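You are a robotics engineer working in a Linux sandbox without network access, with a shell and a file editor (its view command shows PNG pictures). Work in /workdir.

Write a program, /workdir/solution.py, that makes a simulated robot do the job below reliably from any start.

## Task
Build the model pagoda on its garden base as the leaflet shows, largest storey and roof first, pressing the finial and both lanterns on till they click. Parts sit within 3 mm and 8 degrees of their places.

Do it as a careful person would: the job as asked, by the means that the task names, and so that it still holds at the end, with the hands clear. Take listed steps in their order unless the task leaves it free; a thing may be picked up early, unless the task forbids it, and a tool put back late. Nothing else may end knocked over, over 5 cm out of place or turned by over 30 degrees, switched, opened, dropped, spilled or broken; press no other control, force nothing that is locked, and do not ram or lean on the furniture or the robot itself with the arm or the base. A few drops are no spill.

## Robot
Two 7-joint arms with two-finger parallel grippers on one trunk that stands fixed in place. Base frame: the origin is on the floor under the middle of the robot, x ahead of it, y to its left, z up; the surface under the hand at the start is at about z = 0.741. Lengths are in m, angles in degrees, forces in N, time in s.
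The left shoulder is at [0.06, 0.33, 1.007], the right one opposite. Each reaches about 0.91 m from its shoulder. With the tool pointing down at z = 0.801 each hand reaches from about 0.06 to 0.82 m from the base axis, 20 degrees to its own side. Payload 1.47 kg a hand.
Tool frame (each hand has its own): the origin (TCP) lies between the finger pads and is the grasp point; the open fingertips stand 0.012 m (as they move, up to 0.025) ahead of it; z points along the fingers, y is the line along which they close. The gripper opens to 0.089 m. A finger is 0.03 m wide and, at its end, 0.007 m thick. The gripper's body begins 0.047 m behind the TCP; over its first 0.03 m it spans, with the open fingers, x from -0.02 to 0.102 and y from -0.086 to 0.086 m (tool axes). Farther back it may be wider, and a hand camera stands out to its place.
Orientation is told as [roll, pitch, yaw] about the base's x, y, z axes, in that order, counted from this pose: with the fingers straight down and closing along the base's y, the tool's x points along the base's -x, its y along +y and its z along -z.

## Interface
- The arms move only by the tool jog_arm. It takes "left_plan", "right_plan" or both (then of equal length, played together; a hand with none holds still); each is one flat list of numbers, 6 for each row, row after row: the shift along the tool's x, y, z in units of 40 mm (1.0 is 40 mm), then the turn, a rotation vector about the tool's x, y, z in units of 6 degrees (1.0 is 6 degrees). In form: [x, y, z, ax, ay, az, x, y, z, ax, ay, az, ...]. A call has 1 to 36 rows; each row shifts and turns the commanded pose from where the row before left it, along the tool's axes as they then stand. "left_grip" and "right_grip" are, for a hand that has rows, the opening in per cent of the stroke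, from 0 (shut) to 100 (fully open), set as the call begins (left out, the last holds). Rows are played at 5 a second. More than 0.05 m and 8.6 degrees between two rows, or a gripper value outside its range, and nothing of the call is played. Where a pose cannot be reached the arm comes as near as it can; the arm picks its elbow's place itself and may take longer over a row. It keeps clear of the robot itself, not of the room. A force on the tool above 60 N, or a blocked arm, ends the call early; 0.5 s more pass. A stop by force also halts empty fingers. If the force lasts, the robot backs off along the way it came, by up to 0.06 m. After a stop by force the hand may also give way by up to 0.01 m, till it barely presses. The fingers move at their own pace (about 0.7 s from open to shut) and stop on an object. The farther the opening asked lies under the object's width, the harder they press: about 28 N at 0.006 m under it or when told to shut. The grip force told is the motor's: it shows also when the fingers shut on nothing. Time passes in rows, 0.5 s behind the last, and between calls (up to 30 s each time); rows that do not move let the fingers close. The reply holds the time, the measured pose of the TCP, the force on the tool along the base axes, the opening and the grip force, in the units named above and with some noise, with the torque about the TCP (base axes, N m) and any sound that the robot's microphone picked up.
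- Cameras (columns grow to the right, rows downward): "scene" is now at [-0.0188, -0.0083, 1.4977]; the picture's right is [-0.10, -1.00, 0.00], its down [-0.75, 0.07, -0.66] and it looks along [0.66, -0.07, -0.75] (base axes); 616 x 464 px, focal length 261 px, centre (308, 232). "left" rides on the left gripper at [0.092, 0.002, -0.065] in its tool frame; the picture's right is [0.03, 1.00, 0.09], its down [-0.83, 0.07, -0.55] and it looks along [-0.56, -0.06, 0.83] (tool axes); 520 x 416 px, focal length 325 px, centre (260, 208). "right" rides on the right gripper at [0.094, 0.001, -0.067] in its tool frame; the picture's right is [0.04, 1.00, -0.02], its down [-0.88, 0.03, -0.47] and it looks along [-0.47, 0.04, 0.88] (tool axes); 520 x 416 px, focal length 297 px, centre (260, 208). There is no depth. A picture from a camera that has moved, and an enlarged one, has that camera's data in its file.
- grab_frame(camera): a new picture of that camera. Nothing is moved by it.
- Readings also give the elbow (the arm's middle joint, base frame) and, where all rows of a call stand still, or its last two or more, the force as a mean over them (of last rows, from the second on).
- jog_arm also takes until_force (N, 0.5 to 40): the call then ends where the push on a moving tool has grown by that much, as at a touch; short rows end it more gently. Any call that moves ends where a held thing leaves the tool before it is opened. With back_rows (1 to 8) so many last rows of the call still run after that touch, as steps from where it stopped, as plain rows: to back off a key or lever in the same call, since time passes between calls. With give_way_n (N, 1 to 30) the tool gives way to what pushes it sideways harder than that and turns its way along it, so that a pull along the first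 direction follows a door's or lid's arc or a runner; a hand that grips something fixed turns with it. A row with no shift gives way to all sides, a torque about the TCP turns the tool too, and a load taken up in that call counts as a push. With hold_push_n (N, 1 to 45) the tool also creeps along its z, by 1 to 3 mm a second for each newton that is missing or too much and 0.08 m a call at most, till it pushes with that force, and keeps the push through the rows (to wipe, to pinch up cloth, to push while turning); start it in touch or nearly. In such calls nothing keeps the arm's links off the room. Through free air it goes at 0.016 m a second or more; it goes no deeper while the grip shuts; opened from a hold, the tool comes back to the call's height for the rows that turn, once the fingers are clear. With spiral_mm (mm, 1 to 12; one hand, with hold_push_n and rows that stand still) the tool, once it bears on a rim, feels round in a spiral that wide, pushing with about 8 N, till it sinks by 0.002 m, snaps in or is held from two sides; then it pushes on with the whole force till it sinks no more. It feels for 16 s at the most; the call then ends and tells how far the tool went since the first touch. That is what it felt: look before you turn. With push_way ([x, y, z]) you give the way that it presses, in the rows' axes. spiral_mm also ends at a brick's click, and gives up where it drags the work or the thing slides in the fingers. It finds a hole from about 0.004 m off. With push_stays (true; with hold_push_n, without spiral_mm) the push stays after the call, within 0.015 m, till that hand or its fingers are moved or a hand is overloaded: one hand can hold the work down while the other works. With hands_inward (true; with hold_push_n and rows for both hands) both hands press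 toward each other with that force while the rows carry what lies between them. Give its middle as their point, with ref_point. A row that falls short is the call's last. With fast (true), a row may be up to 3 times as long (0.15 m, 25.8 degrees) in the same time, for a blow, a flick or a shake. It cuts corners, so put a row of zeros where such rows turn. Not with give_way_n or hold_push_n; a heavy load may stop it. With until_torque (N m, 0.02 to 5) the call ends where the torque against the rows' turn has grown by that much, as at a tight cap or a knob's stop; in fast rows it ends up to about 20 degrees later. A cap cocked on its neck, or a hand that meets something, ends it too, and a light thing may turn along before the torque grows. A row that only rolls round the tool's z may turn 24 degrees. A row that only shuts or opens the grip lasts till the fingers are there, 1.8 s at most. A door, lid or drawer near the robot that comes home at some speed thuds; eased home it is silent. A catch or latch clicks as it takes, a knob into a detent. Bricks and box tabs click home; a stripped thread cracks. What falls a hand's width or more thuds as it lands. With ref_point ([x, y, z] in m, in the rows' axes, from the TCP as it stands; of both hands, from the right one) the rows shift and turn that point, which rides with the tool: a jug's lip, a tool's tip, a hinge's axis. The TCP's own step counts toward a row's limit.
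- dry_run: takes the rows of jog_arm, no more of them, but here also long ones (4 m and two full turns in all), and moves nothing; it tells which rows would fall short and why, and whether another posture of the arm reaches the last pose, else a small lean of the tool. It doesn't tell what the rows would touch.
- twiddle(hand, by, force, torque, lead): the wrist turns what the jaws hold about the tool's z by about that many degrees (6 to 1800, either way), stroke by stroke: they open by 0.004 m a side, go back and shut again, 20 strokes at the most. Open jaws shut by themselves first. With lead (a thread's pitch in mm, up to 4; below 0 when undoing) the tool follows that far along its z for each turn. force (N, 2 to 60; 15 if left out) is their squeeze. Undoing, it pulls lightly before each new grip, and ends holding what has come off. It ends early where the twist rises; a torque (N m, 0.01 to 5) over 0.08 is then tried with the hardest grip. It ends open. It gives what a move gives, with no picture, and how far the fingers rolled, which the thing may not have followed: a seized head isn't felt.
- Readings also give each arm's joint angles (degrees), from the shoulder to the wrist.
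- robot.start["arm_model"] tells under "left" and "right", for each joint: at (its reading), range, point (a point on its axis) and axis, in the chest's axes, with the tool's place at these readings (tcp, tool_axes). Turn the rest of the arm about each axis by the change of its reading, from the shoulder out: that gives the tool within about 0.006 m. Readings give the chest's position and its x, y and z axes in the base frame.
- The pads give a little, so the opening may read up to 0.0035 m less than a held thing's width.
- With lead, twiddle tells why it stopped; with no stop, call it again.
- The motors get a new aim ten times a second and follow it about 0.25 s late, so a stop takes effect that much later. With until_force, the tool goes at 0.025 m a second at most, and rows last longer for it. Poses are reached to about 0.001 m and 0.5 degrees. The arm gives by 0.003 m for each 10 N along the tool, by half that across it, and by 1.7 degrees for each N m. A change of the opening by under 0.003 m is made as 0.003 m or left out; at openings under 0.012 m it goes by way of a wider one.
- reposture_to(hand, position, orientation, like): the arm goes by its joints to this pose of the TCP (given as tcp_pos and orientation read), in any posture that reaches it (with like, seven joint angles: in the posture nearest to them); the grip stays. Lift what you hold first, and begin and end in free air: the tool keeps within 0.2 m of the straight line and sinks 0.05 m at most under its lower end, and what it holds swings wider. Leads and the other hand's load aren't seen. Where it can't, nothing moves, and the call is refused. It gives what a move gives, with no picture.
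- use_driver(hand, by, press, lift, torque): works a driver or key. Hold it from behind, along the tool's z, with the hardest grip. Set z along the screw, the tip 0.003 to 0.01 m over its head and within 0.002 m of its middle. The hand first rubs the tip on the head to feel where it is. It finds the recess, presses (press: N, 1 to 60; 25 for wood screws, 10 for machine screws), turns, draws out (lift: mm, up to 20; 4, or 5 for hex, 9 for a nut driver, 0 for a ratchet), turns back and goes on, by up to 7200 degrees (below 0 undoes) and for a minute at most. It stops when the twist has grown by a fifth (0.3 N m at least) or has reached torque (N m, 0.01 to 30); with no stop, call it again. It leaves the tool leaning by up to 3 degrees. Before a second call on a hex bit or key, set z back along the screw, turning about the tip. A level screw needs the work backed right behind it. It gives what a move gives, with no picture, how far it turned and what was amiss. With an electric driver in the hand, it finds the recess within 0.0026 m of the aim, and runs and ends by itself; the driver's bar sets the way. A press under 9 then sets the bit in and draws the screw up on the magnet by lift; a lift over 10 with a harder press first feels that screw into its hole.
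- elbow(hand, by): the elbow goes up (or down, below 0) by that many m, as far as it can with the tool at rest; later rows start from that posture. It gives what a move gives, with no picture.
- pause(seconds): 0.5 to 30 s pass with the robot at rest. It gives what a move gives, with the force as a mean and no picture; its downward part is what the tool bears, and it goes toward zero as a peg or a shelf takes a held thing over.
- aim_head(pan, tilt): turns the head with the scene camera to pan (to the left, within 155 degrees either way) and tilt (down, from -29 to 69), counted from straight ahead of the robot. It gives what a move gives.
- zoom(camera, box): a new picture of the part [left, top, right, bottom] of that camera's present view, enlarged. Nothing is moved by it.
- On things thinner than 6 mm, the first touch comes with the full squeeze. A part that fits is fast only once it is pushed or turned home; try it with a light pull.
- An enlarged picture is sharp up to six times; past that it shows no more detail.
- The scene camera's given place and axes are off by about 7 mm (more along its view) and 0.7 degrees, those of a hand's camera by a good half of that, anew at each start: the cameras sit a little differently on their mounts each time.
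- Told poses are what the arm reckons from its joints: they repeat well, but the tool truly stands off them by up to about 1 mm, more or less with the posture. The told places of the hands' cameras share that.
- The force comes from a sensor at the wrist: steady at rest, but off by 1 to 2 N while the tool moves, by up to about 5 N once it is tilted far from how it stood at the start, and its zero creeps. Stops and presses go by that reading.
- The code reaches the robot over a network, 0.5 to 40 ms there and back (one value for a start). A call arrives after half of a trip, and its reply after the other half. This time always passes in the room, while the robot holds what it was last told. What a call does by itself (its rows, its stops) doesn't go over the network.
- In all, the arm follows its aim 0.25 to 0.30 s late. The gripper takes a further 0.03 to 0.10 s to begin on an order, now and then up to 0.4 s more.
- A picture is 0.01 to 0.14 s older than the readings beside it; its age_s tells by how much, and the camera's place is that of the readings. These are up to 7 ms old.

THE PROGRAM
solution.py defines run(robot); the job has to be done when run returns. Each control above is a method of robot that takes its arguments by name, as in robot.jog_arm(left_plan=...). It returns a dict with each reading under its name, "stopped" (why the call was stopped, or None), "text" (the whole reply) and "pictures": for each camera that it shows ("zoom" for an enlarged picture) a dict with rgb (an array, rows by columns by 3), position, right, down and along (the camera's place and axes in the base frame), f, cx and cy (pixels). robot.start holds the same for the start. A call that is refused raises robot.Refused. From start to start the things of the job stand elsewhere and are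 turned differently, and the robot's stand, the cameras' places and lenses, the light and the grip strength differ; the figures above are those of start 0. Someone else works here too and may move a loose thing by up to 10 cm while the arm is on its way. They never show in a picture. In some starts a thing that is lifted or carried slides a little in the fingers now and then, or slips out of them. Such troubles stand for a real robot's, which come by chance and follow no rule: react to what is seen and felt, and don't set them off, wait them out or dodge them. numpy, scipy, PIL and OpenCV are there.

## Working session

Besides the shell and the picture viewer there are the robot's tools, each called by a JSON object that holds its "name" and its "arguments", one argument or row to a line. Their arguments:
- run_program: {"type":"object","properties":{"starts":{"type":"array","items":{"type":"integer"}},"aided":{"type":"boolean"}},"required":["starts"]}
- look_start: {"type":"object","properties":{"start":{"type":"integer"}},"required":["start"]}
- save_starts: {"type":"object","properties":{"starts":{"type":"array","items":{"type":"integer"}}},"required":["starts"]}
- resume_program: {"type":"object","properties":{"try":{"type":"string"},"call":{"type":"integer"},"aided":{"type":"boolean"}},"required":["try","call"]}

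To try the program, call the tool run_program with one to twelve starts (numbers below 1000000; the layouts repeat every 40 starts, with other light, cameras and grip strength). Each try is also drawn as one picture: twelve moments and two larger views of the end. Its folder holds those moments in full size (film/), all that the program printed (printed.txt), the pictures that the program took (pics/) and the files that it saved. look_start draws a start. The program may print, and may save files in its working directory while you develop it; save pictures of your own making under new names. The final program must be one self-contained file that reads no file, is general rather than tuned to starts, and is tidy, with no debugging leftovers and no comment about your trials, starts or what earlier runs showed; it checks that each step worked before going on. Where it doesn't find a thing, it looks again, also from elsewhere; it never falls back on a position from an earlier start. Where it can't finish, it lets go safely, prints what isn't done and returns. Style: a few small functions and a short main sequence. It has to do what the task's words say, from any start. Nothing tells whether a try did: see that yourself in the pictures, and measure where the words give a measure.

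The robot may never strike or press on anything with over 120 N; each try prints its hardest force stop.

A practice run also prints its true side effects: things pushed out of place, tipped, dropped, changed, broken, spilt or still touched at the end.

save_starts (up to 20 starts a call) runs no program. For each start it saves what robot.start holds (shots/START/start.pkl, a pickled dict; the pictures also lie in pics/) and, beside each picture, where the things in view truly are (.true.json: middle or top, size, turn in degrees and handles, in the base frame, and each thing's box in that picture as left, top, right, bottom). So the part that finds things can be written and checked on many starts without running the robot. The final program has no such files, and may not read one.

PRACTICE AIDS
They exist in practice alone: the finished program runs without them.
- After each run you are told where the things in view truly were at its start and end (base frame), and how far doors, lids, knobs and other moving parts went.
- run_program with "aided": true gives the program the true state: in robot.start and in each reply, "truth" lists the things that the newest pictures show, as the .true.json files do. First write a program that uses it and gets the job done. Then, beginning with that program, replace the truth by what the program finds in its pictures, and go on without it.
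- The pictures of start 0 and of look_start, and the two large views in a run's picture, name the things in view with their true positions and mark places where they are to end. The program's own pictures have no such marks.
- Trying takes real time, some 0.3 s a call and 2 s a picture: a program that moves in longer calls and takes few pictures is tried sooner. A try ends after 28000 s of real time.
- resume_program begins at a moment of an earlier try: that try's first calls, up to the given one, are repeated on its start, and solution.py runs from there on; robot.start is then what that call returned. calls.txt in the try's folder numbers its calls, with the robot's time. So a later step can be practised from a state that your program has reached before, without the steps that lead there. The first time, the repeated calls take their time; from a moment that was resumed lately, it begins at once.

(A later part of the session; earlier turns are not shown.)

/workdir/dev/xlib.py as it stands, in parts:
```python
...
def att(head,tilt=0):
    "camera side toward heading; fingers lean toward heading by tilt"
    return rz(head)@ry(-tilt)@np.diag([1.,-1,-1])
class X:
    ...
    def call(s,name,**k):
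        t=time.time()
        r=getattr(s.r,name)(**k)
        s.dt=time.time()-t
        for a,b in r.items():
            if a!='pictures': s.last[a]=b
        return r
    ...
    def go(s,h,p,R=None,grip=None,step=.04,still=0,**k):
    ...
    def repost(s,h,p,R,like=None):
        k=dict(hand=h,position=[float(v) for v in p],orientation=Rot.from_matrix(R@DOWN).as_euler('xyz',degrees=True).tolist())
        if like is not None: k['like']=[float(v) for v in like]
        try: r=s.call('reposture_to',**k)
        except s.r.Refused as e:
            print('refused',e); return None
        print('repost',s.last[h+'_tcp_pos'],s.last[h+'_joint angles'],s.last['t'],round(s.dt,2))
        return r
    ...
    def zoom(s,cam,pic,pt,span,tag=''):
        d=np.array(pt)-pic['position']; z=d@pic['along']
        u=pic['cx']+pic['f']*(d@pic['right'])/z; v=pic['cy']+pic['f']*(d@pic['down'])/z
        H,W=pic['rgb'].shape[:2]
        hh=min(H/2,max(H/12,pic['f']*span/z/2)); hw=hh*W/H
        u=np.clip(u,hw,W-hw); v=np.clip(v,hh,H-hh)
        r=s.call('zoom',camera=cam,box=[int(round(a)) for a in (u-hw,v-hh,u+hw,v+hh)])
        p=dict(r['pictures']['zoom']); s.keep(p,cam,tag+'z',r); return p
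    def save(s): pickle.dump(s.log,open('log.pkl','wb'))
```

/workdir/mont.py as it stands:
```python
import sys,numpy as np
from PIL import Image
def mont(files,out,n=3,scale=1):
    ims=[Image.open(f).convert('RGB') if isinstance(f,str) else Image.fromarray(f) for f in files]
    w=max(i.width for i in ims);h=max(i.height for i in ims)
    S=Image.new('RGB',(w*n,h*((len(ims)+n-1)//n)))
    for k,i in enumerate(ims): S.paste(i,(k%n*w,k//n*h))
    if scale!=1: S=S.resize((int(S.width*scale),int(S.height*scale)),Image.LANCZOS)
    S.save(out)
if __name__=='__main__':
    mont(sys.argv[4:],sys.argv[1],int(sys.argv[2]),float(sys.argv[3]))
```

View /workdir/pics/m.png

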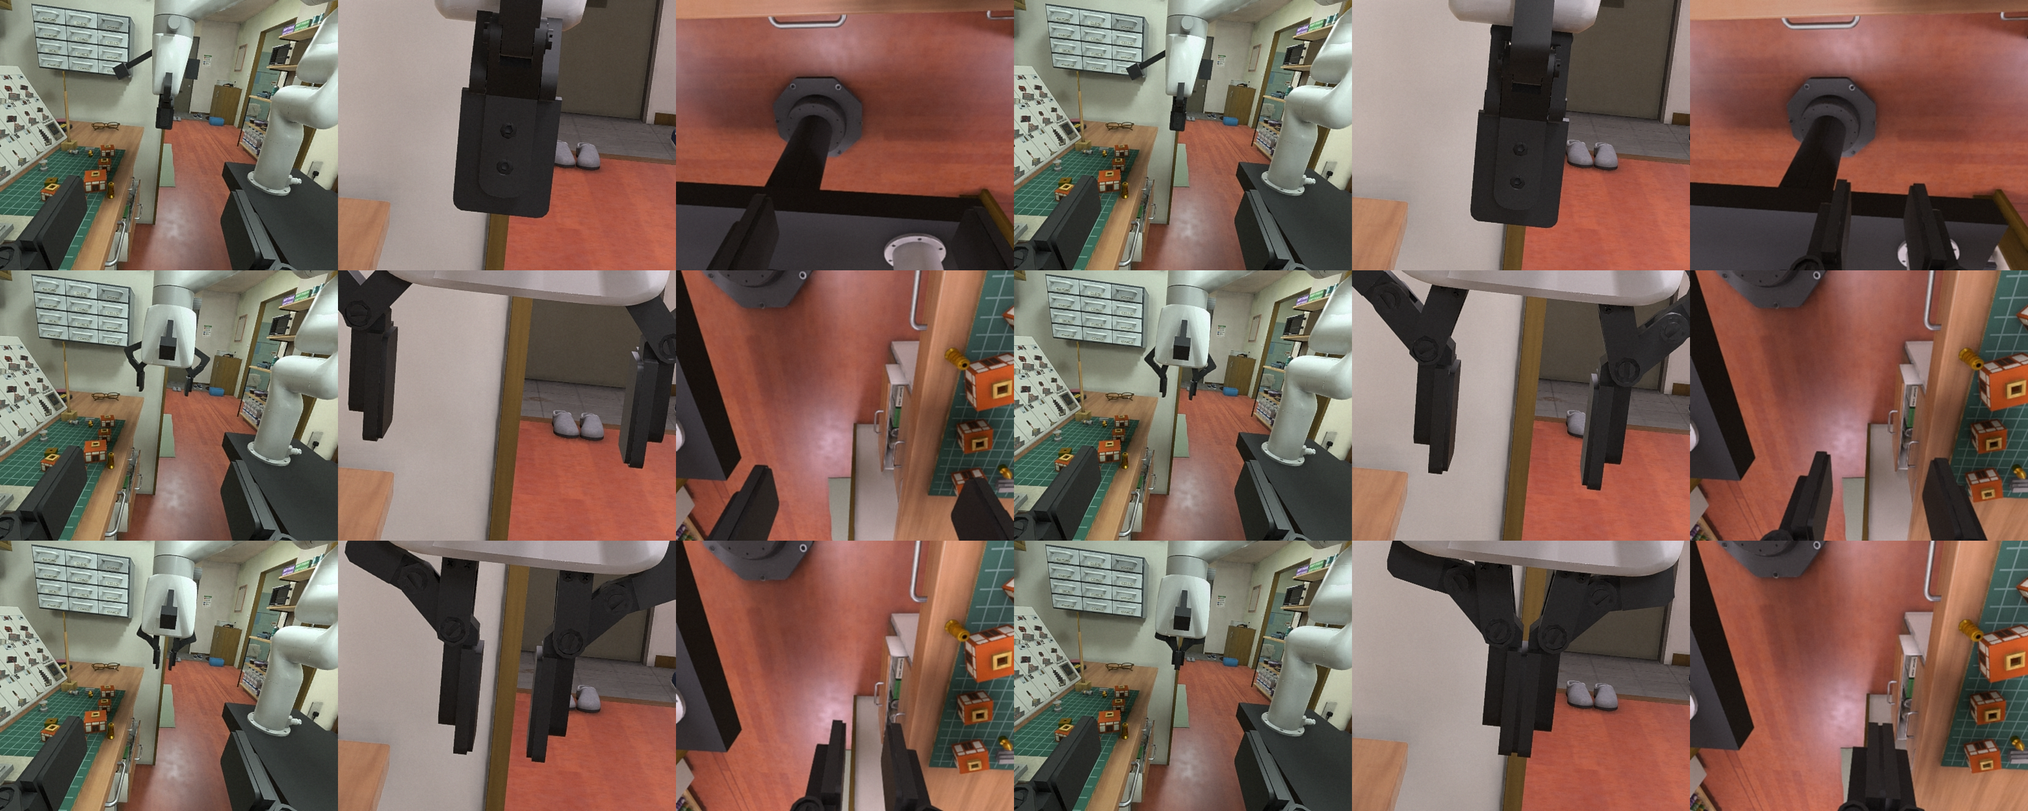

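View /workdir/pics/m2.png

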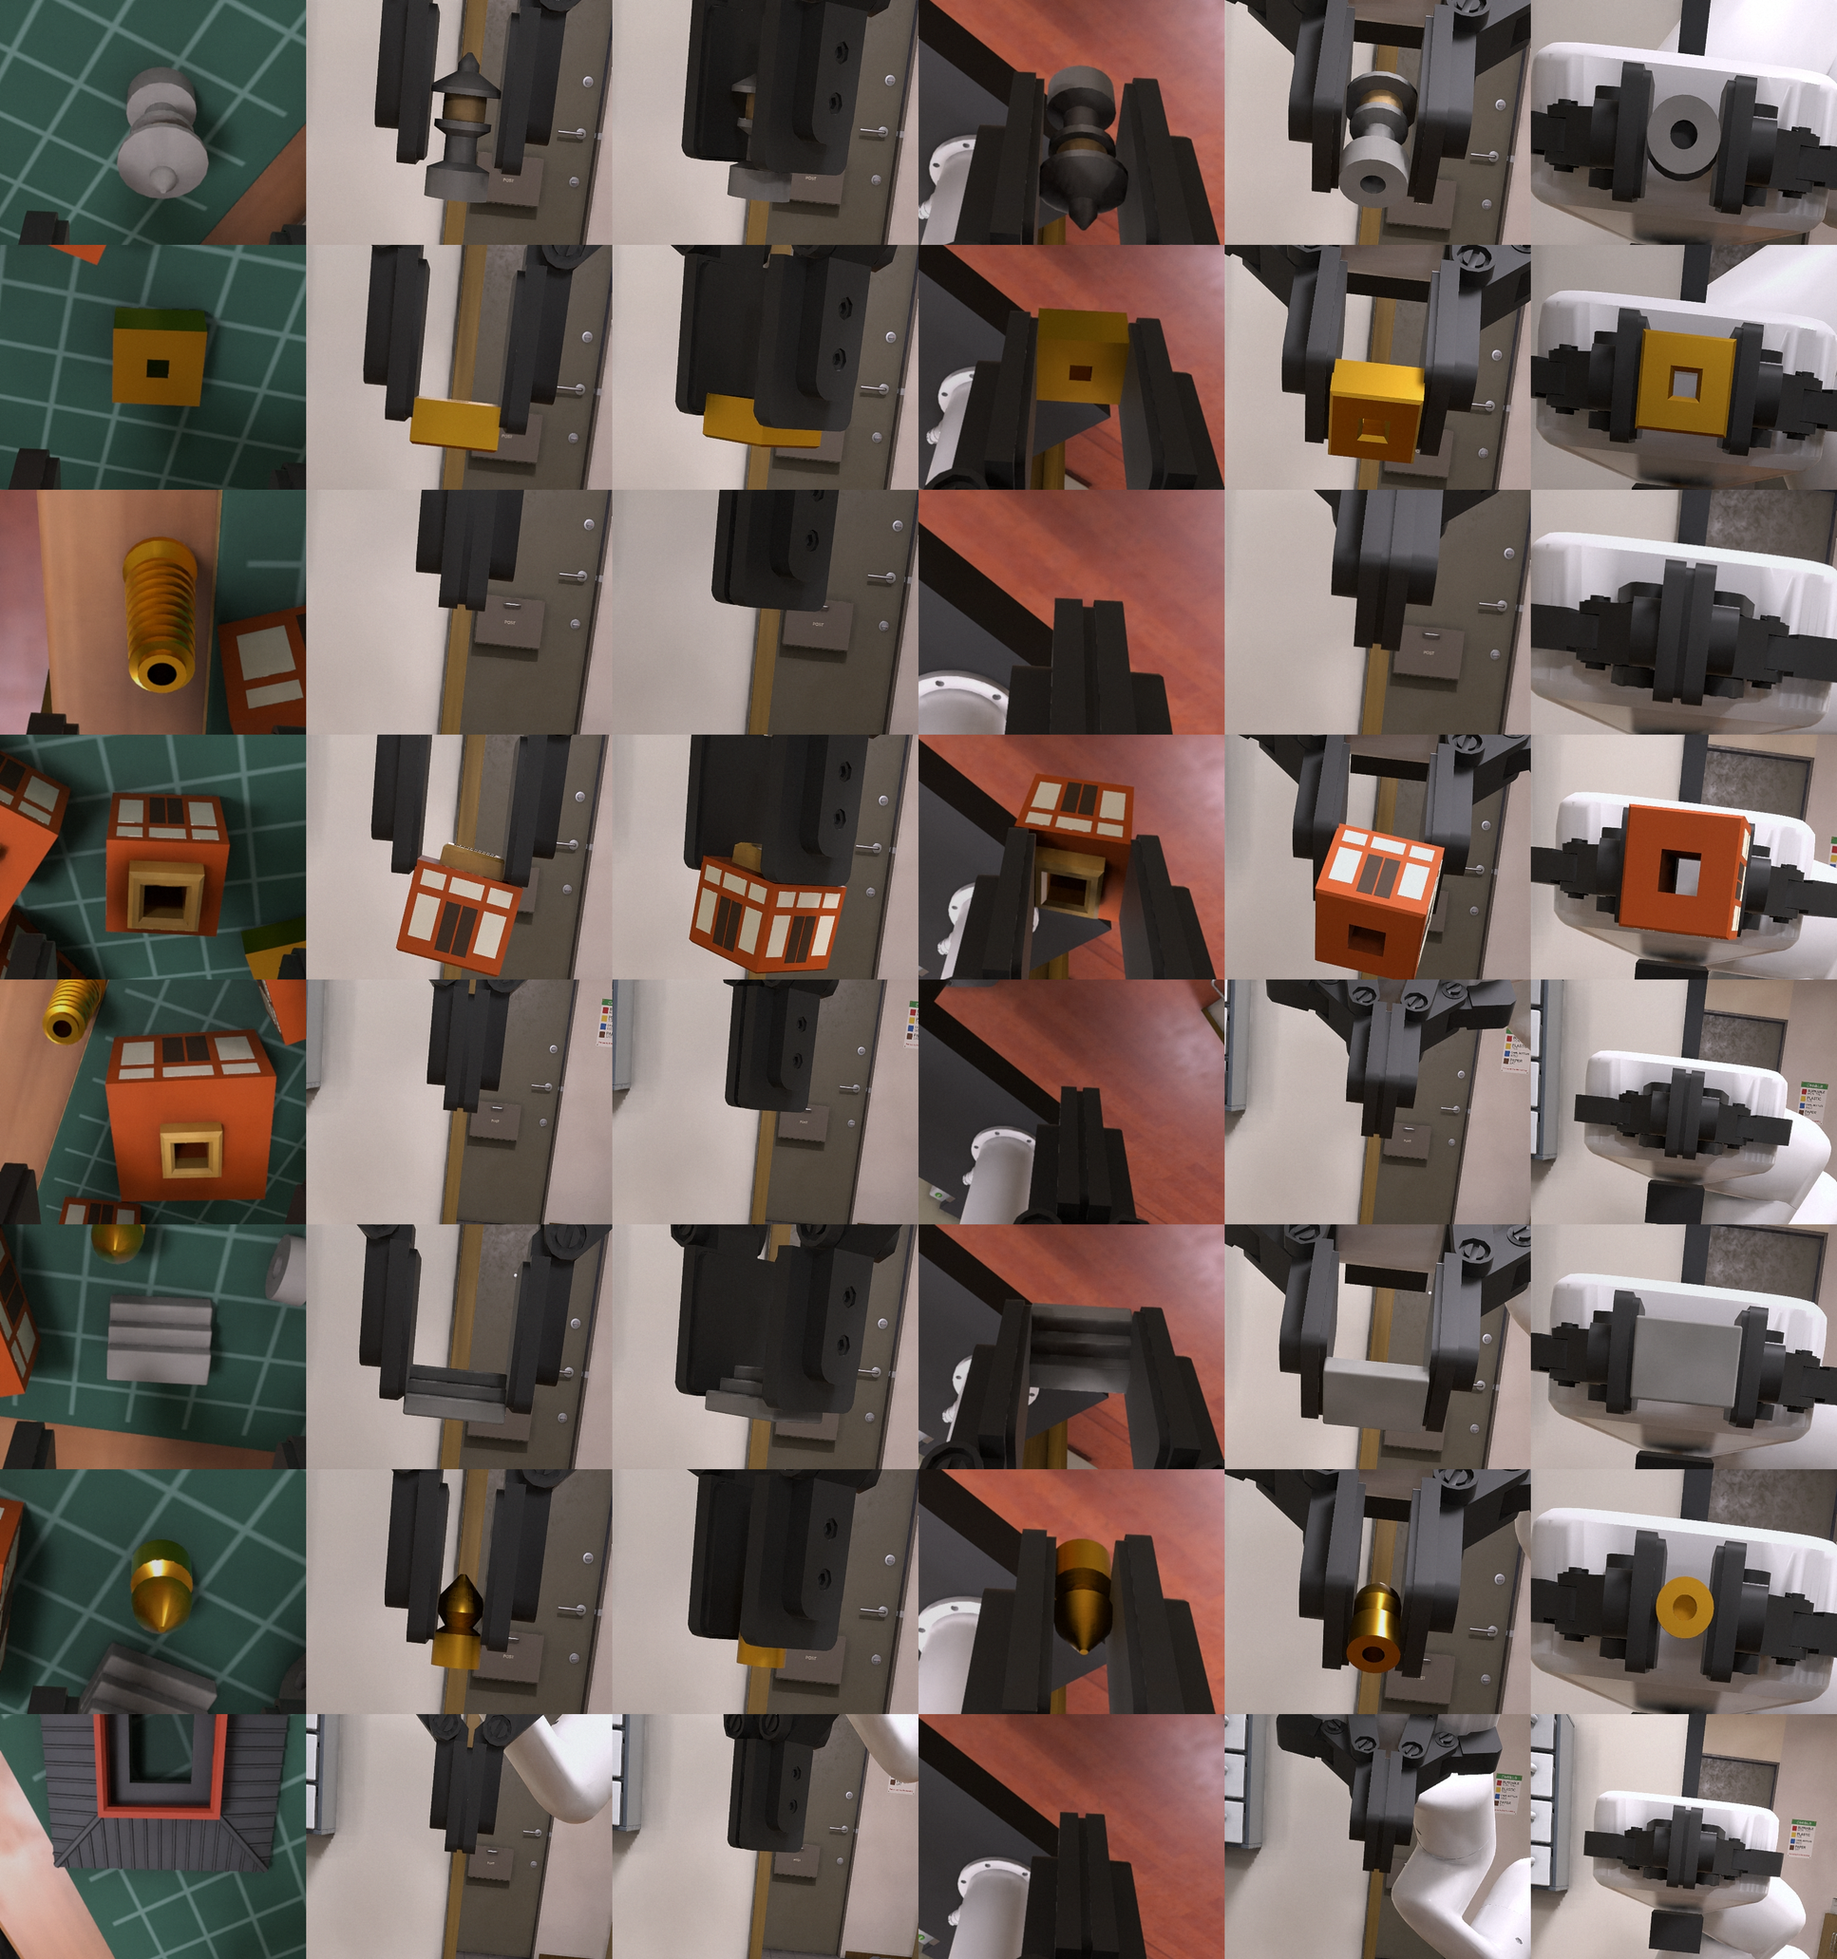

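```bash
cd /workdir; d=$(ls -d runs/*|tail -1); grep -E "\[ ?0\.(531|649|576|579|738|684|654)[0-9]* " $d/printed.txt | sed 's/stopped in row.*one//; s/stopped in row.*got//; s/go right//' | cut -c1-170 | awk 'NR<=4||(NR>14&&NR<44)'
```

```text
 [ 0.738 -0.265  0.84 ] err [ 0.7 -0.6  0.5] 0.22 None [9.5, 51.0, -7.0, 62.5, 5.9, 66.8, -117.0] F [0.1, -0.4, 0.1] w 0.0338 t 29.9 1.84
 [ 0.738  -0.265   0.7905] err [-0.3 -0.4 -0.1] 0.62 None [9.5, 54.2, -6.5, 65.1, 5.4, 60.9, -117.2] F [0.0, -0.1, 0.0] w 0.0338 t 31.3 1.01
 [ 0.738 -0.265  0.88 ] err [ 0.6 -0.7  0.2] 0.25 None [9.8, 49.6, -8.1, 58.4, 6.4, 72.6, -117.5] F [0.3, -0.2, -0.3] w 0.0194 t 34.1 1.56
 [ 0.738 -0.265  0.88 ] err [-0.6  0.3  0.2] 0.25 None [18.4, 51.3, -24.1, 58.5, 19.2, 73.9, -122.8] F [0.0, 0.1, 0.1] w 0.0194 t 52.7 3.07
 [ 0.684  -0.208   0.7844] err [0.1 0.7 3.2] 0.0  [39.4, 52.1, -40.1, 81.8, 36.3, 59.3, -110.4] F [0.0, 0.2, 0.7] w 0.0227 t 89.4 2.74
 [ 0.6841 -0.2073  0.7876] err [ 0.1 -0.9 -1.3] 0.0 None [39.3, 52.2, -40.1, 81.9, 36.3, 59.1, -110.6] F [-0.2, 0.0, 0.1] w 0.0371 t 91.7 2.09
 [ 0.684 -0.208  0.88 ] err [-0.5  0.1  0.6] 0.1 None [40.8, 45.2, -44.2, 78.2, 32.0, 69.2, -108.0] F [-0.1, 0.3, 0.1] w 0.0371 t 93.0 1.08
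 [ 0.531 -0.19   0.84 ] err [-0.4 -0.1  0.4] 0.14 None [67.6, 22.7, -53.7, 121.1, 24.7, 47.8, -91.1] F [0.3, 0.2, 0.2] w 0.0263 t 96.4 1.09
 [ 0.531  -0.19    0.8024] err [2.2 0.9 6.2] 0.47 None [63.5, 26.6, -48.9, 121.5, 29.5, 44.0, -94.0] F [-3.7, -1.3, 15.1] w 0.0288 t 97.5 2.32
 [ 0.531 -0.19   0.88 ] err [-1.2 -0.7 -5.4] 0.24 None [71.2, 18.4, -57.8, 119.9, 20.0, 51.7, -88.2] F [0.3, 0.2, 0.3] w 0.0 t 99.8 1.6
 [ 0.531 -0.19   0.88 ] err [-0.3 -0.1 -0.2] 0.51 None [131.2, -26.9, -108.7, 118.5, -31.2, 56.2, -50.6] F [-0.2, -0.3, 0.7] w 0.0 t 116.0 1.47
 [ 0.531  -0.19    0.8084] err [1.2 1.8 4. ] 0.25 None [138.9, -34.3, -118.2, 120.2, -40.8, 49.8, -45.1] F [-0.9, 0.3, 8.2] w 0.0 t 117.0 1.68
 [ 0.531  -0.19    0.7994] err [ 0.9  1.7 12.9] 0.17  [138.8, -34.4, -118.1, 120.1, -40.7, 50.0, -45.2] F [-0.3, 0.0, 1.3] w 0.0 t 117.7 1.67
 [ 0.5319 -0.1883  0.8123] err [ 0.  -1.3 -0.3] 0.42 None [138.1, -34.5, -117.8, 120.4, -40.5, 49.6, -45.6] F [-0.1, 0.0, 0.1] w 0.0259 t 119.0 2.06
 [ 0.531 -0.19   0.88 ] err [-0.6  0.3  0.8] 0.17 None [130.3, -28.5, -107.1, 118.2, -32.9, 57.4, -49.9] F [0.4, -0.2, 0.2] w 0.0259 t 119.9 0.73
 [ 0.649 -0.159  0.84 ] err [ 0.1  0.1 -0.2] 0.41 None [158.5, -48.2, -127.6, 87.3, -41.1, 65.1, -40.3] F [-0.1, 0.0, 0.0] w 0.0446 t 123.0 1.44
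 [ 0.649  -0.159   0.7961] err [0.3 0.4 3.1] 0.52 None [158.8, -52.3, -128.9, 88.0, -43.9, 61.6, -39.7] F [-1.8, -0.3, 5.1] w 0.0464 t 124.3 2.62
 [ 0.6493 -0.1586  0.7992] err [2.7 0.4 9.3] 0.74 None [158.8, -51.4, -128.7, 87.9, -44.1, 61.7, -38.9] F [-0.7, -1.6, 17.5] w 0.0252 t 125.7 4.25
 [ 0.649 -0.159  0.88 ] err [ -3.5  -1.4 -12.7] 0.9 None [157.8, -46.3, -125.9, 85.9, -39.1, 68.9, -41.9] F [-0.1, -0.3, -0.1] w 0.0252 t 126.6 2.11
 [ 0.649 -0.159  0.88 ] err [ 0.6 -0.3  0.2] 0.14 None [155.0, -48.8, -120.1, 84.5, -43.2, 71.7, -39.9] F [-0.3, -0.2, 0.1] w 0.0248 t 143.6 2.41
 [ 0.649  -0.159   0.8021] err [0.1 1.4 6.2] 0.17  [156.7, -53.7, -124.7, 87.6, -47.1, 64.2, -37.7] F [-0.4, -0.1, 0.8] w 0.0248 t 144.7 2.51
 [ 0.649  -0.159   0.7931] err [ 0.1  1.3 15.2] 0.14  [156.7, -53.7, -124.7, 87.6, -47.2, 64.3, -37.6] F [-0.5, 0.0, 0.6] w 0.0248 t 145.7 3.18
 [ 0.6491 -0.1577  0.8083] err [ 0.8 -0.1 -0.3] 0.14 None [156.8, -53.9, -124.7, 87.4, -47.3, 64.4, -37.7] F [0.0, -0.1, 0.3] w 0.0446 t 147.1 1.84
 [ 0.649 -0.159  0.88 ] err [-0.7  0.1  0.5] 0.1 None [154.7, -48.9, -119.6, 84.8, -43.5, 71.9, -39.7] F [-0.2, -0.1, -0.1] w 0.0454 t 148.1 0.99
 [ 0.576 -0.215  0.84 ] err [-0.1  0.9 -1.1] 0.71 None [134.9, -43.5, -112.0, 109.6, -46.2, 61.1, -67.4] F [0.4, -0.3, 0.0] w 0.0641 t 151.2 1.16
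 [ 0.576  -0.215   0.7981] err [0.4 1.1 1.9] 0.42 None [137.3, -46.3, -116.3, 111.0, -51.3, 56.7, -64.1] F [0.4, 0.0, 4.1] w 0.0662 t 153.2 4.31
 [ 0.5764 -0.2139  0.8   ] err [1.  0.1 2.6] 0.41 None [137.1, -46.4, -115.8, 110.8, -50.9, 57.0, -64.6] F [-1.1, -0.9, 8.1] w 0.0547 t 154.6 4.2
 [ 0.576 -0.215  0.88 ] err [-0.9 -1.2 -4.9] 0.78  [132.7, -40.5, -108.4, 108.1, -42.4, 64.9, -69.0] F [0.4, 0.3, 0.3] w 0.0 t 155.6 2.14
 [ 0.576 -0.215  0.88 ] err [-0.2 -0.7 -0.8] 0.24 None [128.9, -49.3, -100.0, 107.6, -52.1, 70.9, -63.8] F [0.0, -0.1, 0.3] w 0.0 t 172.1 1.44
 [ 0.576  -0.215   0.8041] err [ 4.3  5.7 15.9] 1.04 None [132.7, -53.6, -106.6, 109.1, -58.2, 64.7, -60.8] F [-1.1, 1.0, 25.3] w 0.0 t 173.1 1.66
 [ 0.576  -0.215   0.7951] err [ 3.7  5.5 24.9] 0.64  [132.9, -53.5, -106.7, 109.0, -58.0, 65.2, -60.8] F [0.6, -0.3, 1.3] w 0.0 t 174.1 3.3
 [ 0.5797 -0.2095  0.82  ] err [-0.1 -0.8  0.4] 0.77 None [133.8, -53.6, -107.0, 107.8, -57.1, 66.8, -60.9] F [-0.1, 0.0, 0.5] w 0.0641 t 175.4 2.27
 [ 0.576 -0.215  0.88 ] err [-0.8 -0.5  0.2] 0.37 None [129.1, -49.4, -99.9, 107.3, -51.9, 71.4, -63.5] F [-0.1, -0.3, 0.3] w 0.0641 t 176.3 0.7
```

```bash
mkdir -p /workdir/src; cd /workdir/src; cat > a_geometry.py <<'E'
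import itertools
from dataclasses import dataclass

import cv2
import numpy as np
from scipy.spatial.transform import Rotation

MM = 0.001
UP = np.array([0.0, 0.0, 1.0])
HANDS = ("left", "right")


class Trouble(Exception):
    """A step did not work."""


# ---------------------------------------------------------------- poses (4 x 4 matrices)

def unit(v):
    v = np.asarray(v, float)
    return v / np.maximum(np.linalg.norm(v, axis=-1, keepdims=True), 1e-12)


def frame(position=(0, 0, 0), axes=np.eye(3)):
    pose = np.eye(4)
    pose[:3, :3], pose[:3, 3] = axes, position
    return pose


def shift(x=0.0, y=0.0, z=0.0):
    return frame((x, y, z))


def turn(axis, degrees):
    i, j = {"x": (1, 2), "y": (2, 0), "z": (0, 1)}[axis]
    pose, angle = np.eye(4), np.radians(degrees)
    pose[i, i] = pose[j, j] = np.cos(angle)
    pose[j, i], pose[i, j] = np.sin(angle), -np.sin(angle)
    return pose


def twist(v):
    """The pose given by a shift and a rotation vector."""
    return frame(v[:3], Rotation.from_rotvec(v[3:6]).as_matrix())


def untwist(pose):
    return np.r_[pose[:3, 3], Rotation.from_matrix(pose[:3, :3]).as_rotvec()]


def inverse(pose):
    return frame(-pose[:3, :3].T @ pose[:3, 3], pose[:3, :3].T)


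def apply(pose, points):
    return np.asarray(points, float) @ pose[:3, :3].T + pose[:3, 3]


def blend(a, b, share):
    return a @ twist(untwist(inverse(a) @ b) * share)


def apart(a, b):
    """Distance and angle between two poses."""
    v = untwist(inverse(a) @ b)
    return np.linalg.norm(v[:3]), np.degrees(np.linalg.norm(v[3:]))


def angle(a, b):
    return np.degrees(np.arccos(np.clip(unit(a) @ unit(b), -1, 1)))


def bearing(v):
    return np.degrees(np.arctan2(v[1], v[0]))


def wrap(degrees, period=360.0):
    return (degrees + period / 2) % period - period / 2


# ---------------------------------------------------------------- meshes

class Mesh:
    """Coloured quadrilaterals with the edges between them; 'plain' faces only hide things."""

    def __init__(self, *pieces):
        points, faces, self.colours, lined = [], [], [], []
        for piece_points, piece_faces, colours, plain in pieces:
            faces += [[i + len(points) for i in face] for face in piece_faces]
            points += list(piece_points)
            self.colours += colours
            lined += [not plain] * len(piece_faces)
        self.points, self.faces = np.array(points, float) * MM, np.array(faces)
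        self.colours = np.array(self.colours)
        corners = self.points[self.faces]
        self.normals = unit(np.cross(corners[:, 2] - corners[:, 0], corners[:, 3] - corners[:, 1]))
        shared = {}
        for k in np.flatnonzero(lined):
            for i, j in zip(faces[k], np.roll(faces[k], 1)):
                if np.abs(self.points[i] - self.points[j]).max() > 1e-7:
                    shared.setdefault((min(i, j), max(i, j)), []).append(k)
        self.edges = np.array(list(shared)).reshape(-1, 2).astype(int)
        self.sides = np.array([(k[0], k[-1]) for k in shared.values()]).reshape(-1, 2).astype(int)
        a, b = self.sides.T
        self.border = a == b
        self.sharp = ((self.normals[a] * self.normals[b]).sum(1) < 0.8) | (self.colours[a] != self.colours[b])
        self.low, self.high = self.points.min(0), self.points.max(0)


def lathe(profile, colours, sides=4, at=(0, 0), stretch=0.0):
    """Sweeps (radius, height) pairs round a square or a circle; stretch lengthens it along x."""
    phase = (np.arange(sides) + 0.5) * 2 * np.pi / sides
    ring = np.c_[np.cos(phase), np.sin(phase)] * (2 ** 0.5 if sides == 4 else 1.002)
    points = [(at[0] + r * x + stretch * np.sign(x), at[1] + r * y, z) for r, z in profile for x, y in ring]
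    faces = [[k * sides + i, k * sides + (i + 1) % sides, (k + 1) * sides + (i + 1) % sides, (k + 1) * sides + i]
             for k in range(len(profile) - 1) for i in range(sides)]
    return points, faces, list(np.repeat(np.broadcast_to(colours, len(profile) - 1), sides)), False


def patch(corners, colour, plain=False):
    return corners, [[0, 1, 2, 3]], [colour], plain
E
cat > b_vision.py <<'E'
# ---------------------------------------------------------------- pictures and edge fitting

class View:
    """A picture with its camera; 'told' is the camera's pose as read, 'pose' the corrected one."""

    def __init__(self, picture, camera, correction=np.eye(4)):
        self.camera, self.rgb = camera, np.asarray(picture["rgb"])
        axes = np.c_[picture["right"], picture["down"], picture["along"]]
        self.told = frame(picture["position"], Rotation.from_matrix(axes).as_matrix())
        self.pose = self.told @ correction
        self.f, self.centre = picture["f"], np.array([picture["cx"], picture["cy"]]) - 0.5
        self.size = np.array(self.rgb.shape[1::-1])
        self.tones = cv2.GaussianBlur(np.sqrt(self.rgb.astype(np.float32) + 12) * 20, (0, 0), 0.8)
        self.covers = []

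    def project(self, points):
        p = apply(inverse(self.pose), points)
        return self.centre + self.f * p[..., :2] / np.maximum(p[..., 2:], 1e-3)

    def rays(self, pixels):
        d = (np.asarray(pixels, float) - self.centre) / self.f
        return np.concatenate([d, np.ones_like(d[..., :1])], -1) @ self.pose[:3, :3].T

    def on_level(self, pixels, height):
        d = self.rays(pixels)
        return self.pose[:3, 3] + d * (height - self.pose[2, 3]) / np.minimum(d[..., 2:], -1e-3)

    def inside(self, pixels, margin=3):
        return ((pixels >= margin) & (pixels <= self.size - 1 - margin)).all(-1)

    def pixel_size(self, point):
        return apply(inverse(self.pose), point)[2] / self.f


def sample(image, pixels):
    flat = np.asarray(pixels, np.float32).reshape(len(pixels), -1, 2)
    values = cv2.remap(image, flat, None, cv2.INTER_LINEAR, borderMode=cv2.BORDER_REPLICATE)
    return values.reshape(np.shape(pixels)[:-1] + image.shape[2:])


def first_hit(quads, rays):
    """Depth and index of the nearest quadrilateral that each ray meets from its front (camera frame, z = 1)."""
    depth, index = np.full(len(rays), np.inf), np.full(len(rays), -1)
    normals = np.cross(quads[:, 2] - quads[:, 0], quads[:, 3] - quads[:, 1])
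    offsets = (normals * quads.mean(1)).sum(1)
    flat = quads[..., :2] / np.maximum(quads[..., 2:], 1e-3)
    near = np.flatnonzero((offsets < 0) & (quads[..., 2].max(1) > 0.01)
                          & (flat.max(1) >= rays[:, :2].min(0, initial=9)).all(1)
                          & (flat.min(1) <= rays[:, :2].max(0, initial=-9)).all(1))
    if len(near):
        walls = np.cross(quads[near], np.roll(quads[near], -1, 1))
        within = np.logical_and.reduce([rays @ walls[:, k].T <= 1e-15 for k in range(4)])
        ray, face = np.nonzero(within)
        face = near[face]
        hits = offsets[face] / np.minimum((normals[face] * rays[ray]).sum(1), -1e-15)
        order = np.argsort(-hits)
        depth[ray[order]], index[ray[order]] = hits[order], face[order]
    return depth, index


def seen_from(view, points, quads, slack):
    """Which of the points (base frame) no quadrilateral hides."""
    to_camera = inverse(view.pose)
    p = apply(to_camera, points)
    return first_hit(apply(to_camera, quads), p / np.maximum(p[:, 2:], 1e-3))[0] > p[:, 2] - slack


def outline(view, mesh, pose, scale, covers=None, count=500):
    """Points along the edges that the view shows of a mesh, as edge numbers and shares of their length."""
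    eye = apply(inverse(pose), view.pose[:3, 3]) / scale
    facing = (mesh.normals * unit(eye - mesh.points[mesh.faces[:, 0]])).sum(1)
    a, b = (facing > 0)[mesh.sides.T]
    edges = np.flatnonzero((a != b) | (mesh.sharp & a) | mesh.border)
    points = apply(pose, mesh.points * scale)
    ends = view.project(points)[mesh.edges[edges]]
    run = np.r_[0, np.cumsum(np.minimum(np.linalg.norm(ends[:, 1] - ends[:, 0], axis=1), 2000) + 1e-9)]
    stops = np.arange(0.7, run[-1], max(2.0, run[-1] / count))
    k = np.searchsorted(run, stops) - 1
    edges, shares = edges[k], (stops - run[k]) / (run[k + 1] - run[k])
    spots = on_edges(mesh, points, edges, shares)[0]
    keep = view.inside(view.project(spots))
    keep[keep] = seen_from(view, spots[keep], points[mesh.faces], 0.4 * MM)
    if covers is not None and len(covers):
        keep[keep] = seen_from(view, spots[keep], covers, 1.5 * MM)
    return edges[keep], shares[keep]


def on_edges(mesh, points, edges, shares):
    a, b = points[mesh.edges[edges].T]
    return a + (b - a) * shares[:, None], unit(b - a)


def across(view, points, tangents):
    """Pixels of edge points, and the directions across the edges in the picture."""
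    pixels = view.project(points)
    along = unit(view.project(points + tangents * 1e-4) - pixels)
    return pixels, along[:, ::-1] * (1, -1)


def edge_offsets(view, pixels, normals, reach):
    """How far along each normal the likeliest edge lies (pixels), and how clear it is (0 to 1)."""
    steps = np.arange(-int(reach) - 3, int(reach) + 4)
    sideways = normals[:, ::-1] * (1, -1)
    grid = (pixels[:, None, None] + steps[:, None, None] * normals[:, None, None]
            + np.array([-3, -1.5, 0, 1.5, 3])[:, None] * sideways[:, None, None])
    tones = sample(view.tones, grid)
    slope = np.linalg.norm((tones[:, 2:] - tones[:, :-2]).mean(2), axis=2) / 2
    skew = np.linalg.norm(tones[:, 1:-1, 3] - tones[:, 1:-1, 1], axis=2) / 3
    before, here, after = slope[:, :-2], slope[:, 1:-1], slope[:, 2:]
    clear = here ** 2 / (here ** 2 + 9 + 6 * skew[:, 1:-1] ** 2) * ((here >= before) & (here > after))
    places = steps[2:-2] + np.clip(0.5 * (after - before) / np.maximum(2 * here - before - after, 1e-6), -1, 1)
    best = (clear * here ** 0.25 * np.exp(-(places / reach) ** 2)).argmax(1)
    rows = np.arange(len(pixels))
    return places[rows, best], clear[rows, best]
E
cat > ../dev/shape.py <<'E'
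import sys,pickle,numpy as np,cv2
sys.path.insert(0,'/workdir')
from mont import mont
for f in ('a_geometry','b_vision'): exec(open(f'/workdir/src/{f}.py').read())
from scipy.optimize import least_squares
np.set_printoptions(precision=3,suppress=True,linewidth=170)
def draw(view,mesh,pose,scale=1,covers=None,img=None,k=1,col=(0,255,255),count=1500):
    img=cv2.resize(view.rgb,None,fx=k,fy=k,interpolation=cv2.INTER_CUBIC) if img is None else img
    e,s=outline(view,mesh,pose,scale,covers,count)
    for u,v in (view.project(on_edges(mesh,apply(pose,mesh.points*scale),e,s)[0])+.5)*k-.5: img[int(round(v)),int(round(u))]=col
    return img
def tri(views,pix):
    A=np.zeros((3,3));b=np.zeros(3)
    for v,p in zip(views,pix):
        d=unit(v.rays(p));M=np.eye(3)-np.outer(d,d);A+=M;b+=M@v.pose[:3,3]
    return np.linalg.solve(A,b)
def rect(view,pose,x0,x1,y0,y1,k=10,grid=5):
    "picture on the x-y plane of pose; mm"
    X,Y=np.meshgrid(np.arange(x0,x1,1/k),np.arange(y1,y0,-1/k))
    img=sample(view.rgb,view.project(apply(pose,np.stack([X,Y,0*X],-1)*MM))).copy()
    for x in range(int(np.ceil(x0/grid))*grid,int(x1),grid):
        cv2.putText(img,str(x),(int((x-x0)*k),10),0,.35,(0,255,255))
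        for y in range(int(np.ceil(y0/grid))*grid,int(y1),grid):
            cv2.circle(img,(int((x-x0)*k),int((y1-y)*k)),1,(0,255,255))
            cv2.putText(img,str(y),(0,int((y1-y)*k)),0,.35,(0,255,255))
    return img
def general_fit(setup,x0,sig,reaches,count=900):
    "setup(x)-> list of (view,mesh,pose,covers) and sets view.pose"
    x=np.array(x0,float);x0=x.copy();sig=np.array(sig,float)
    for reach in reaches:
        obs=[]
        for v,m,P,cov in setup(x):
            e,s=outline(v,m,P,1,cov,count)
            px,n=across(v,*on_edges(m,apply(P,m.points),e,s))
            d,c=edge_offsets(v,px,n,reach) if len(e) else (np.zeros(0),np.zeros(0))
            obs.append((e,s,px+n*d[:,None],n,c))
        def res(x):
            return [((v.project(on_edges(m,apply(P,m.points),e,s)[0])-t)*n).sum(1) for (v,m,P,cov),(e,s,t,n,c) in zip(setup(x),obs)]
        c=np.concatenate([o[4] for o in obs]); r0=np.concatenate(res(x))
        J=np.array([(np.concatenate(res(x+np.eye(len(x))[i]*sig[i]*1e-3))-r0)/1e-3 for i in range(len(x))]).T
        dx=np.zeros(len(x))
        for it in range(6):
            r=r0+J@dx; w=c/(1+(r/(reach*.25))**2)**2
            H=(J.T*w)@J+np.eye(len(x))*10
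            dx=-np.linalg.solve(H,(J.T*w)@r0+10*(x-x0)/sig)
        x=x+dx*sig
    print('median px',[round(float(np.median(np.abs(r[o[4]>.5]))),2) for r,o in zip(res(x),obs)])
    return x
E
cd ../dev; cat > f1.py <<'E'
from shape import *
L=pickle.load(open('../runs/006_start10/log.pkl','rb'))
V=[View(p,'right') for p in L]
P0=shift(.67,-.026,.757)@turn('z',2)
def T(*a): print(apply(inverse(P0),tri([V[i] for i,_,_ in a],[(u%520,v%416) for _,u,v in a]))*1000)
T((0,207,227),(2,1196,124),(6,2002-1560+520*3-520*0,0)) if 0 else 0
T((0,207,227),(2,1196,124),(4,263,437),(6,1441,484),(12,163,1509))
T((0,372,228),(2,1309,272),(4,172,628),(6,1200,511),(12,428,1514))
T((2,1527,181),(4,358,715),(6,1253,711),(12,400,1253))
T((1,659,303),(3,1661,157),(5,765,456),(7,1968,518),(13,642,1552))
T((1,919,305),(3,1808,361),(5,632,699),(7,1661,550),(13,945,1555))
T((1,746,249),(3,1775,204),(5,773,586),(7,1861,597),(13,747,1488))
T((1,830,249),(3,1817,267),(5,732,654),(7,1774,603),(13,834,1489))
print('plinth')
T((3,1799,128),(5,868,579),(7,1930,665),(13,682,1412))
T((3,1829,139),(5,879,605),(7,1913,687),(13,701,1379))
T((3,1846,144),(5,885,622),(7,1899,702),(13,715,1376))
T((1,791,90),(3,1957,164),(5,898,709),(7,1830,757),(13,791,1317))
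E
python3 f1.py
```

```text
[-78.772  66.442  13.704]
[-78.426 -67.736  12.132]
[ 80.523 -66.282  13.05 ]
[-60.28   48.425  16.46 ]
[-59.995 -49.841  16.247]
[-37.032  14.452  15.239]
[-36.937 -15.299  14.235]
plinth
[-14.186  35.763  25.792]
[-6.965 29.876 30.048]
[-2.805 25.59  29.159]
[22.137  0.088 25.091]
```

```bash
cd /workdir/dev; cat > f1.py <<'E'
from shape import *
L=pickle.load(open('../runs/006_start10/log.pkl','rb'))
V=[View(p,'right') for p in L]
names='cx gx gy gz px pz ro ri rz ch hole hch pegx pegy pegr pegz recx recy wz wo fz'.split()
p0=[-21,79,67,12,35.5,24,29.5,25.7,28,.6,5.5,.8,-81,49,2.5,16,-58,15,10,1,24]
def base(p):
    cx,gx,gy,gz,px,pz,ro,ri,rz,ch,hole,hch,pegx,pegy,pegr,pegz,recx,recy,wz,wo,fz=p
    return Mesh(lathe([(gy,gz),(0,gz)],'gravel',at=(cx,0),stretch=gx-gy),
      lathe([(px,gz),(px,pz),(ro,pz),(ro,rz),(ri+ch,rz),(ri,rz-ch),(ri,fz),(hole+hch,fz),(hole,fz-hch),(hole,gz),(0,gz)],'stone'),
      *[lathe([(pegr,gz),(pegr,pegz),(0,pegz)],'stone',16,at=(pegx,s*pegy)) for s in(-1,1)],
      patch([(recx,-recy,gz),(-px,-recy,gz),(-px,recy,gz),(recx,recy,gz)],'dark'))
P0=shift(.67,-.026,.757)@turn('z',2)@shift(.021)
import functools
bb=functools.lru_cache(None)(base)
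F=[v.f for v in V]
def mk(idx):
  def setup(x):
    m=bb(tuple(x[13:13+21]))
    for i,v in enumerate(V):
        v.pose=v.told@twist(x[6:12]); v.f=F[i]*(1+x[12])
        if len(x)>34: v.pose[:3,3]+=x[34+3*(i//2):37+3*(i//2)]
    return [(V[i],m,P0@twist(x[:6]),None) for i in idx]
  return setup
sig=[.01]*3+[.001,.001,.03]+[.005]*3+[.01]*3+[.0001]
x=general_fit(mk(range(0,18,2)),[0]*13+p0,sig+[.01]*21,[12,10,8,6,4])
sig[12]=.01
x=general_fit(mk(range(18)),x,sig+[2,2,2,.001]+[1]*17,[5,4,3,3,2,2])
print(x[:3]*1000,np.degrees(x[3:6]),'cam',x[6:9]*1000,np.degrees(x[9:12]),x[12]*100); print(dict(zip(names,x[13:].round(2).tolist())))
x=general_fit(mk(range(18)),np.r_[x,np.zeros(27)],sig+[2,2,2,.001]+[1]*17+[.0003]*27,[3,2,2])
print(x[:3]*1000,np.degrees(x[3:6]),'cam',x[6:9]*1000,np.degrees(x[9:12]),x[12]*100); print(dict(zip(names,x[13:].round(2).tolist()))); print(x[34:].reshape(-1,3).T*1000)
S=mk(range(18))(x)
mont([draw(*S[i][:3],k=2) for i in (7,13)],'../pics/m.png',2,.8)
for p,v in list(zip(L,V))[::4]:
    print(untwist(inverse(frame(*p['poses']['right']))@v.told)*[1e3,1e3,1e3,57.3,57.3,57.3])
E
time python3 f1.py
```

```text
median px [0.98, 0.94, 0.8, 0.64, 1.46, 0.99, 0.91, 0.94, 0.79]
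median px [0.49, 0.42, 0.23, 0.46, 0.23, 0.37, 0.18, 0.22, 0.2, 0.32, 0.34, 0.32, 0.2, 0.24, 0.4, 0.67, 0.3, 0.43]
[0.25  0.315 1.079] [-0.009 -0.003  0.188] cam [-2.869 -3.257  4.183] [-0.409  0.448  0.055] 0.027245618362551748
{'cx': -21.11, 'gx': 77.92, 'gy': 65.39, 'gz': 12.0, 'px': 36.5, 'pz': 23.79, 'ro': 29.94, 'ri': 25.8, 'rz': 26.19, 'ch': 0.03, 'hole': 5.2, 'hch': 1.28, 'pegx': -81.41, 'pegy': 48.43, 'pegr': 2.85, 'pegz': 16.23, 'recx': -58.58, 'recy': 14.88, 'wz': 10.0, 'wo': 1.0, 'fz': 23.42}
median px [0.5, 0.34, 0.2, 0.3, 0.19, 0.16, 0.18, 0.2, 0.15, 0.2, 0.2, 0.22, 0.17, 0.24, 0.26, 0.42, 0.22, 0.16]
[0.29  0.362 1.174] [-0.008  0.002  0.275] cam [-3.111 -3.302  4.602] [-0.434  0.524 -0.046] -0.20222743326129217
{'cx': -21.19, 'gx': 77.88, 'gy': 65.34, 'gz': 12.0, 'px': 36.53, 'pz': 23.6, 'ro': 30.02, 'ri': 25.91, 'rz': 25.8, 'ch': 0.01, 'hole': 5.23, 'hch': 1.33, 'pegx': -81.56, 'pegy': 48.25, 'pegr': 2.89, 'pegz': 16.58, 'recx': -58.69, 'recy': 14.88, 'wz': 10.0, 'wo': 1.0, 'fz': 23.08}
[[ 0.146 -0.052 -0.152 -0.02   0.033  0.134 -0.008  0.053 -0.134]
 [-0.025 -0.065 -0.025 -0.068  0.01  -0.091 -0.002  0.184  0.083]
 [-0.025  0.019 -0.01  -0.095  0.059  0.038 -0.112  0.098  0.028]]
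[ 89.688  -3.324 -64.045 -20.795 -26.751  86.195]
[ 89.627  -3.225 -64.106 -20.584 -26.586  86.187]
[ 89.778  -3.409 -63.959 -20.671 -26.587  86.175]
[ 89.681  -3.238 -64.097 -20.717 -26.693  86.154]
[ 89.576  -3.286 -64.344 -20.805 -26.45   86.247]
real	0m3.846s
user	0m5.292s
sys	0m0.219s
```

View /workdir/pics/m.png

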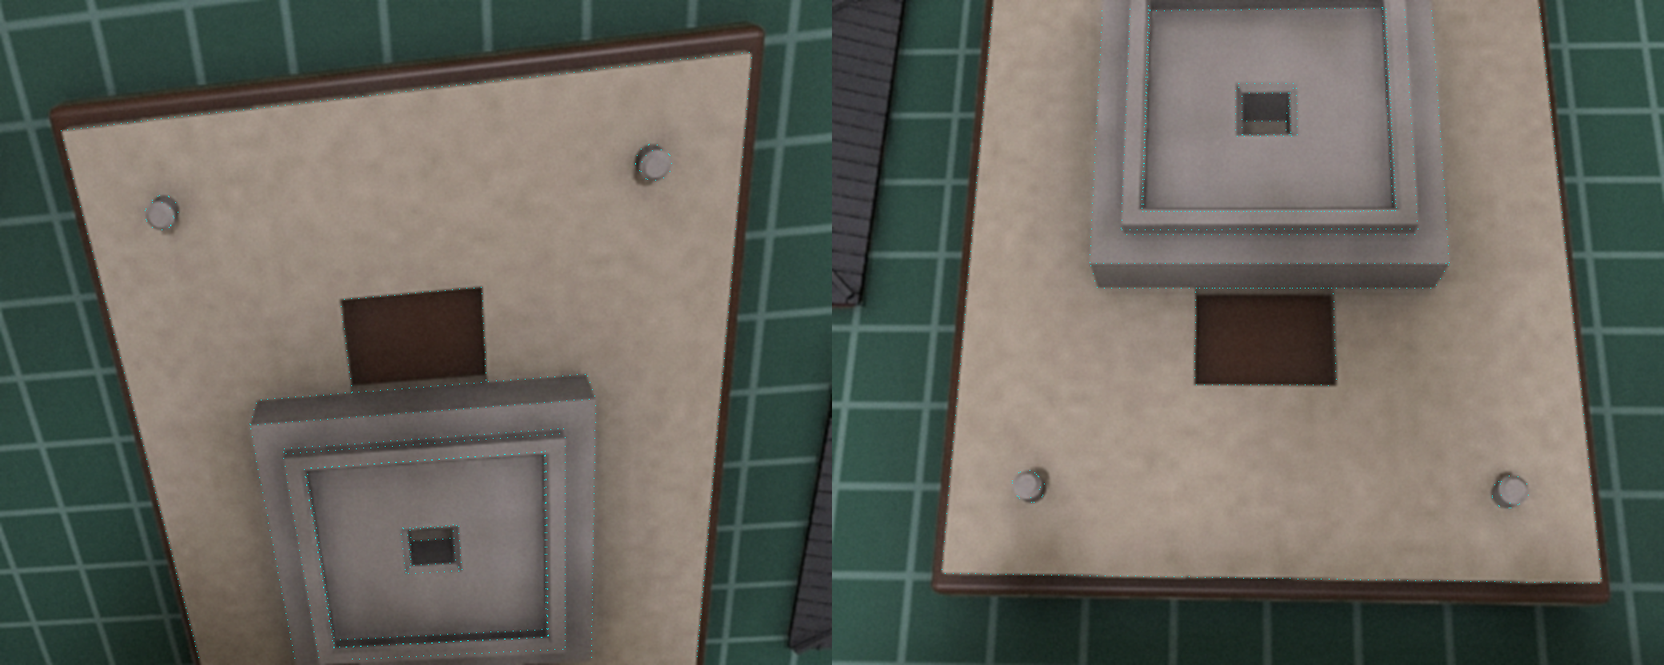

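```bash
cd /workdir/dev; cat > e3.py <<'E'
def run(robot):
    x=X(robot)
    B=np.array([.67,-.026,.775])
    x.repost('left',[.36,.4,1.1],att(0),like=[5,-10,0,110,0,75,0])
    x.repost('right',[.36,-.4,1.1],att(0),like=[5,-10,0,110,0,75,0])
    x.frame('scene','scene')
    def aim(h,pt,head,tilt,dist):
        R=att(head,tilt); cam=np.array([.093,0,-.066]); al=R@np.array([-.35,0,.937])
        x.go(h,np.array(pt)-al*dist-R@cam,R,still=2); return x.frame(h,'wide')
    roofs=[('roof1',[.695,.243,.767],.12),('roof2',[.697,.114,.767],.11),('roof3',[.575,.263,.767],.1),('roof4',[.579,.151,.767],.11),('roof5',[.735,.355,.767],.09)]
    for head,tilt,d in ((0,10,.33),(-70,0,.3),(70,0,.3),(0,70,.3),(0,100,.3)):
        p=aim('left',[.66,.2,.77],head,tilt,d)
        x.zoom('left',p,B,.17,'base')
        for n,c,s in roofs: x.zoom('left',p,c,s,n)
    x.go('left',[.36,.4,1.1],att(0))
    parts=[('st1',[.576,-.215,.776],.075),('st2',[.607,-.401,.773],.07),('st3',[.597,-.141,.773],.065),('st4',[.583,-.299,.773],.06),('st5',[.649,-.159,.773],.055),('spire',[.531,-.19,.769],.05),('holder',[.743,-.41,.775],.08),('rod',[.743,-.41,.995],.08),('stair',[.671,-.402,.764],.045),('lant',[.738,-.265,.776],.05),('finial',[.654,-.369,.769],.04),('block',[.684,-.208,.763],.04)]
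    for head,tilt,d in ((0,20,.42),(80,0,.38),(-70,10,.42),(10,60,.4),(0,95,.35)):
        p=aim('right',[.65,-.25,.8],head,tilt,d)
        x.zoom('right',p,B,.17,'base')
        for n,c,s in parts: x.zoom('right',p,c,s,n)
    for head,tilt,d in ((0,105,.26),(0,70,.2),(80,10,.2)):
        p=aim('right',B,head,tilt,d)
        for c,s in (([.61,.02,.772],.03),([.61,-.077,.772],.03),([.645,-.027,.772],.05),([.691,-.025,.78],.08)): x.zoom('right',p,c,s,'base')
    x.save()
    T=np.array([.62,-.07,.9]);R=att(30)
    print('fine')
    x.go('right',T,R)
    for i in range(3):
        x.call('jog_arm',right_plan=[0]*6); print('zero',np.round((x.pose('right')[0]-T)*1000,1),x.last['right_orientation'])
    for i in range(6): x.go('right',T,R)
    for i in range(14):
        x.call('jog_arm',right_plan=[0,0,.05,0,0,0]); print('down',np.round((x.pose('right')[0]-T+[0,0,.002*(i+1)])*1000,1),x.last['right_orientation'])
    T=T-[0,0,.028]
    for i in range(16):
        x.call('jog_arm',right_plan=[.0075*(1 if i<7 else -1),0,0,0,0,0]); print('side',np.round(R.T@(x.pose('right')[0]-T)*1000,1),x.last['right_orientation'])
    for i in range(3):
        x.call('jog_arm',right_plan=[0,0,-1,0,0,0]); x.call('jog_arm',right_plan=[0,0,.25,0,0,0]*4); print('updown',np.round(R.T@(x.pose('right')[0]-T)*1000,1),x.last['right_orientation'])
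E
cat xlib.py e3.py > ../solution.py
```

```text
(no output)
```

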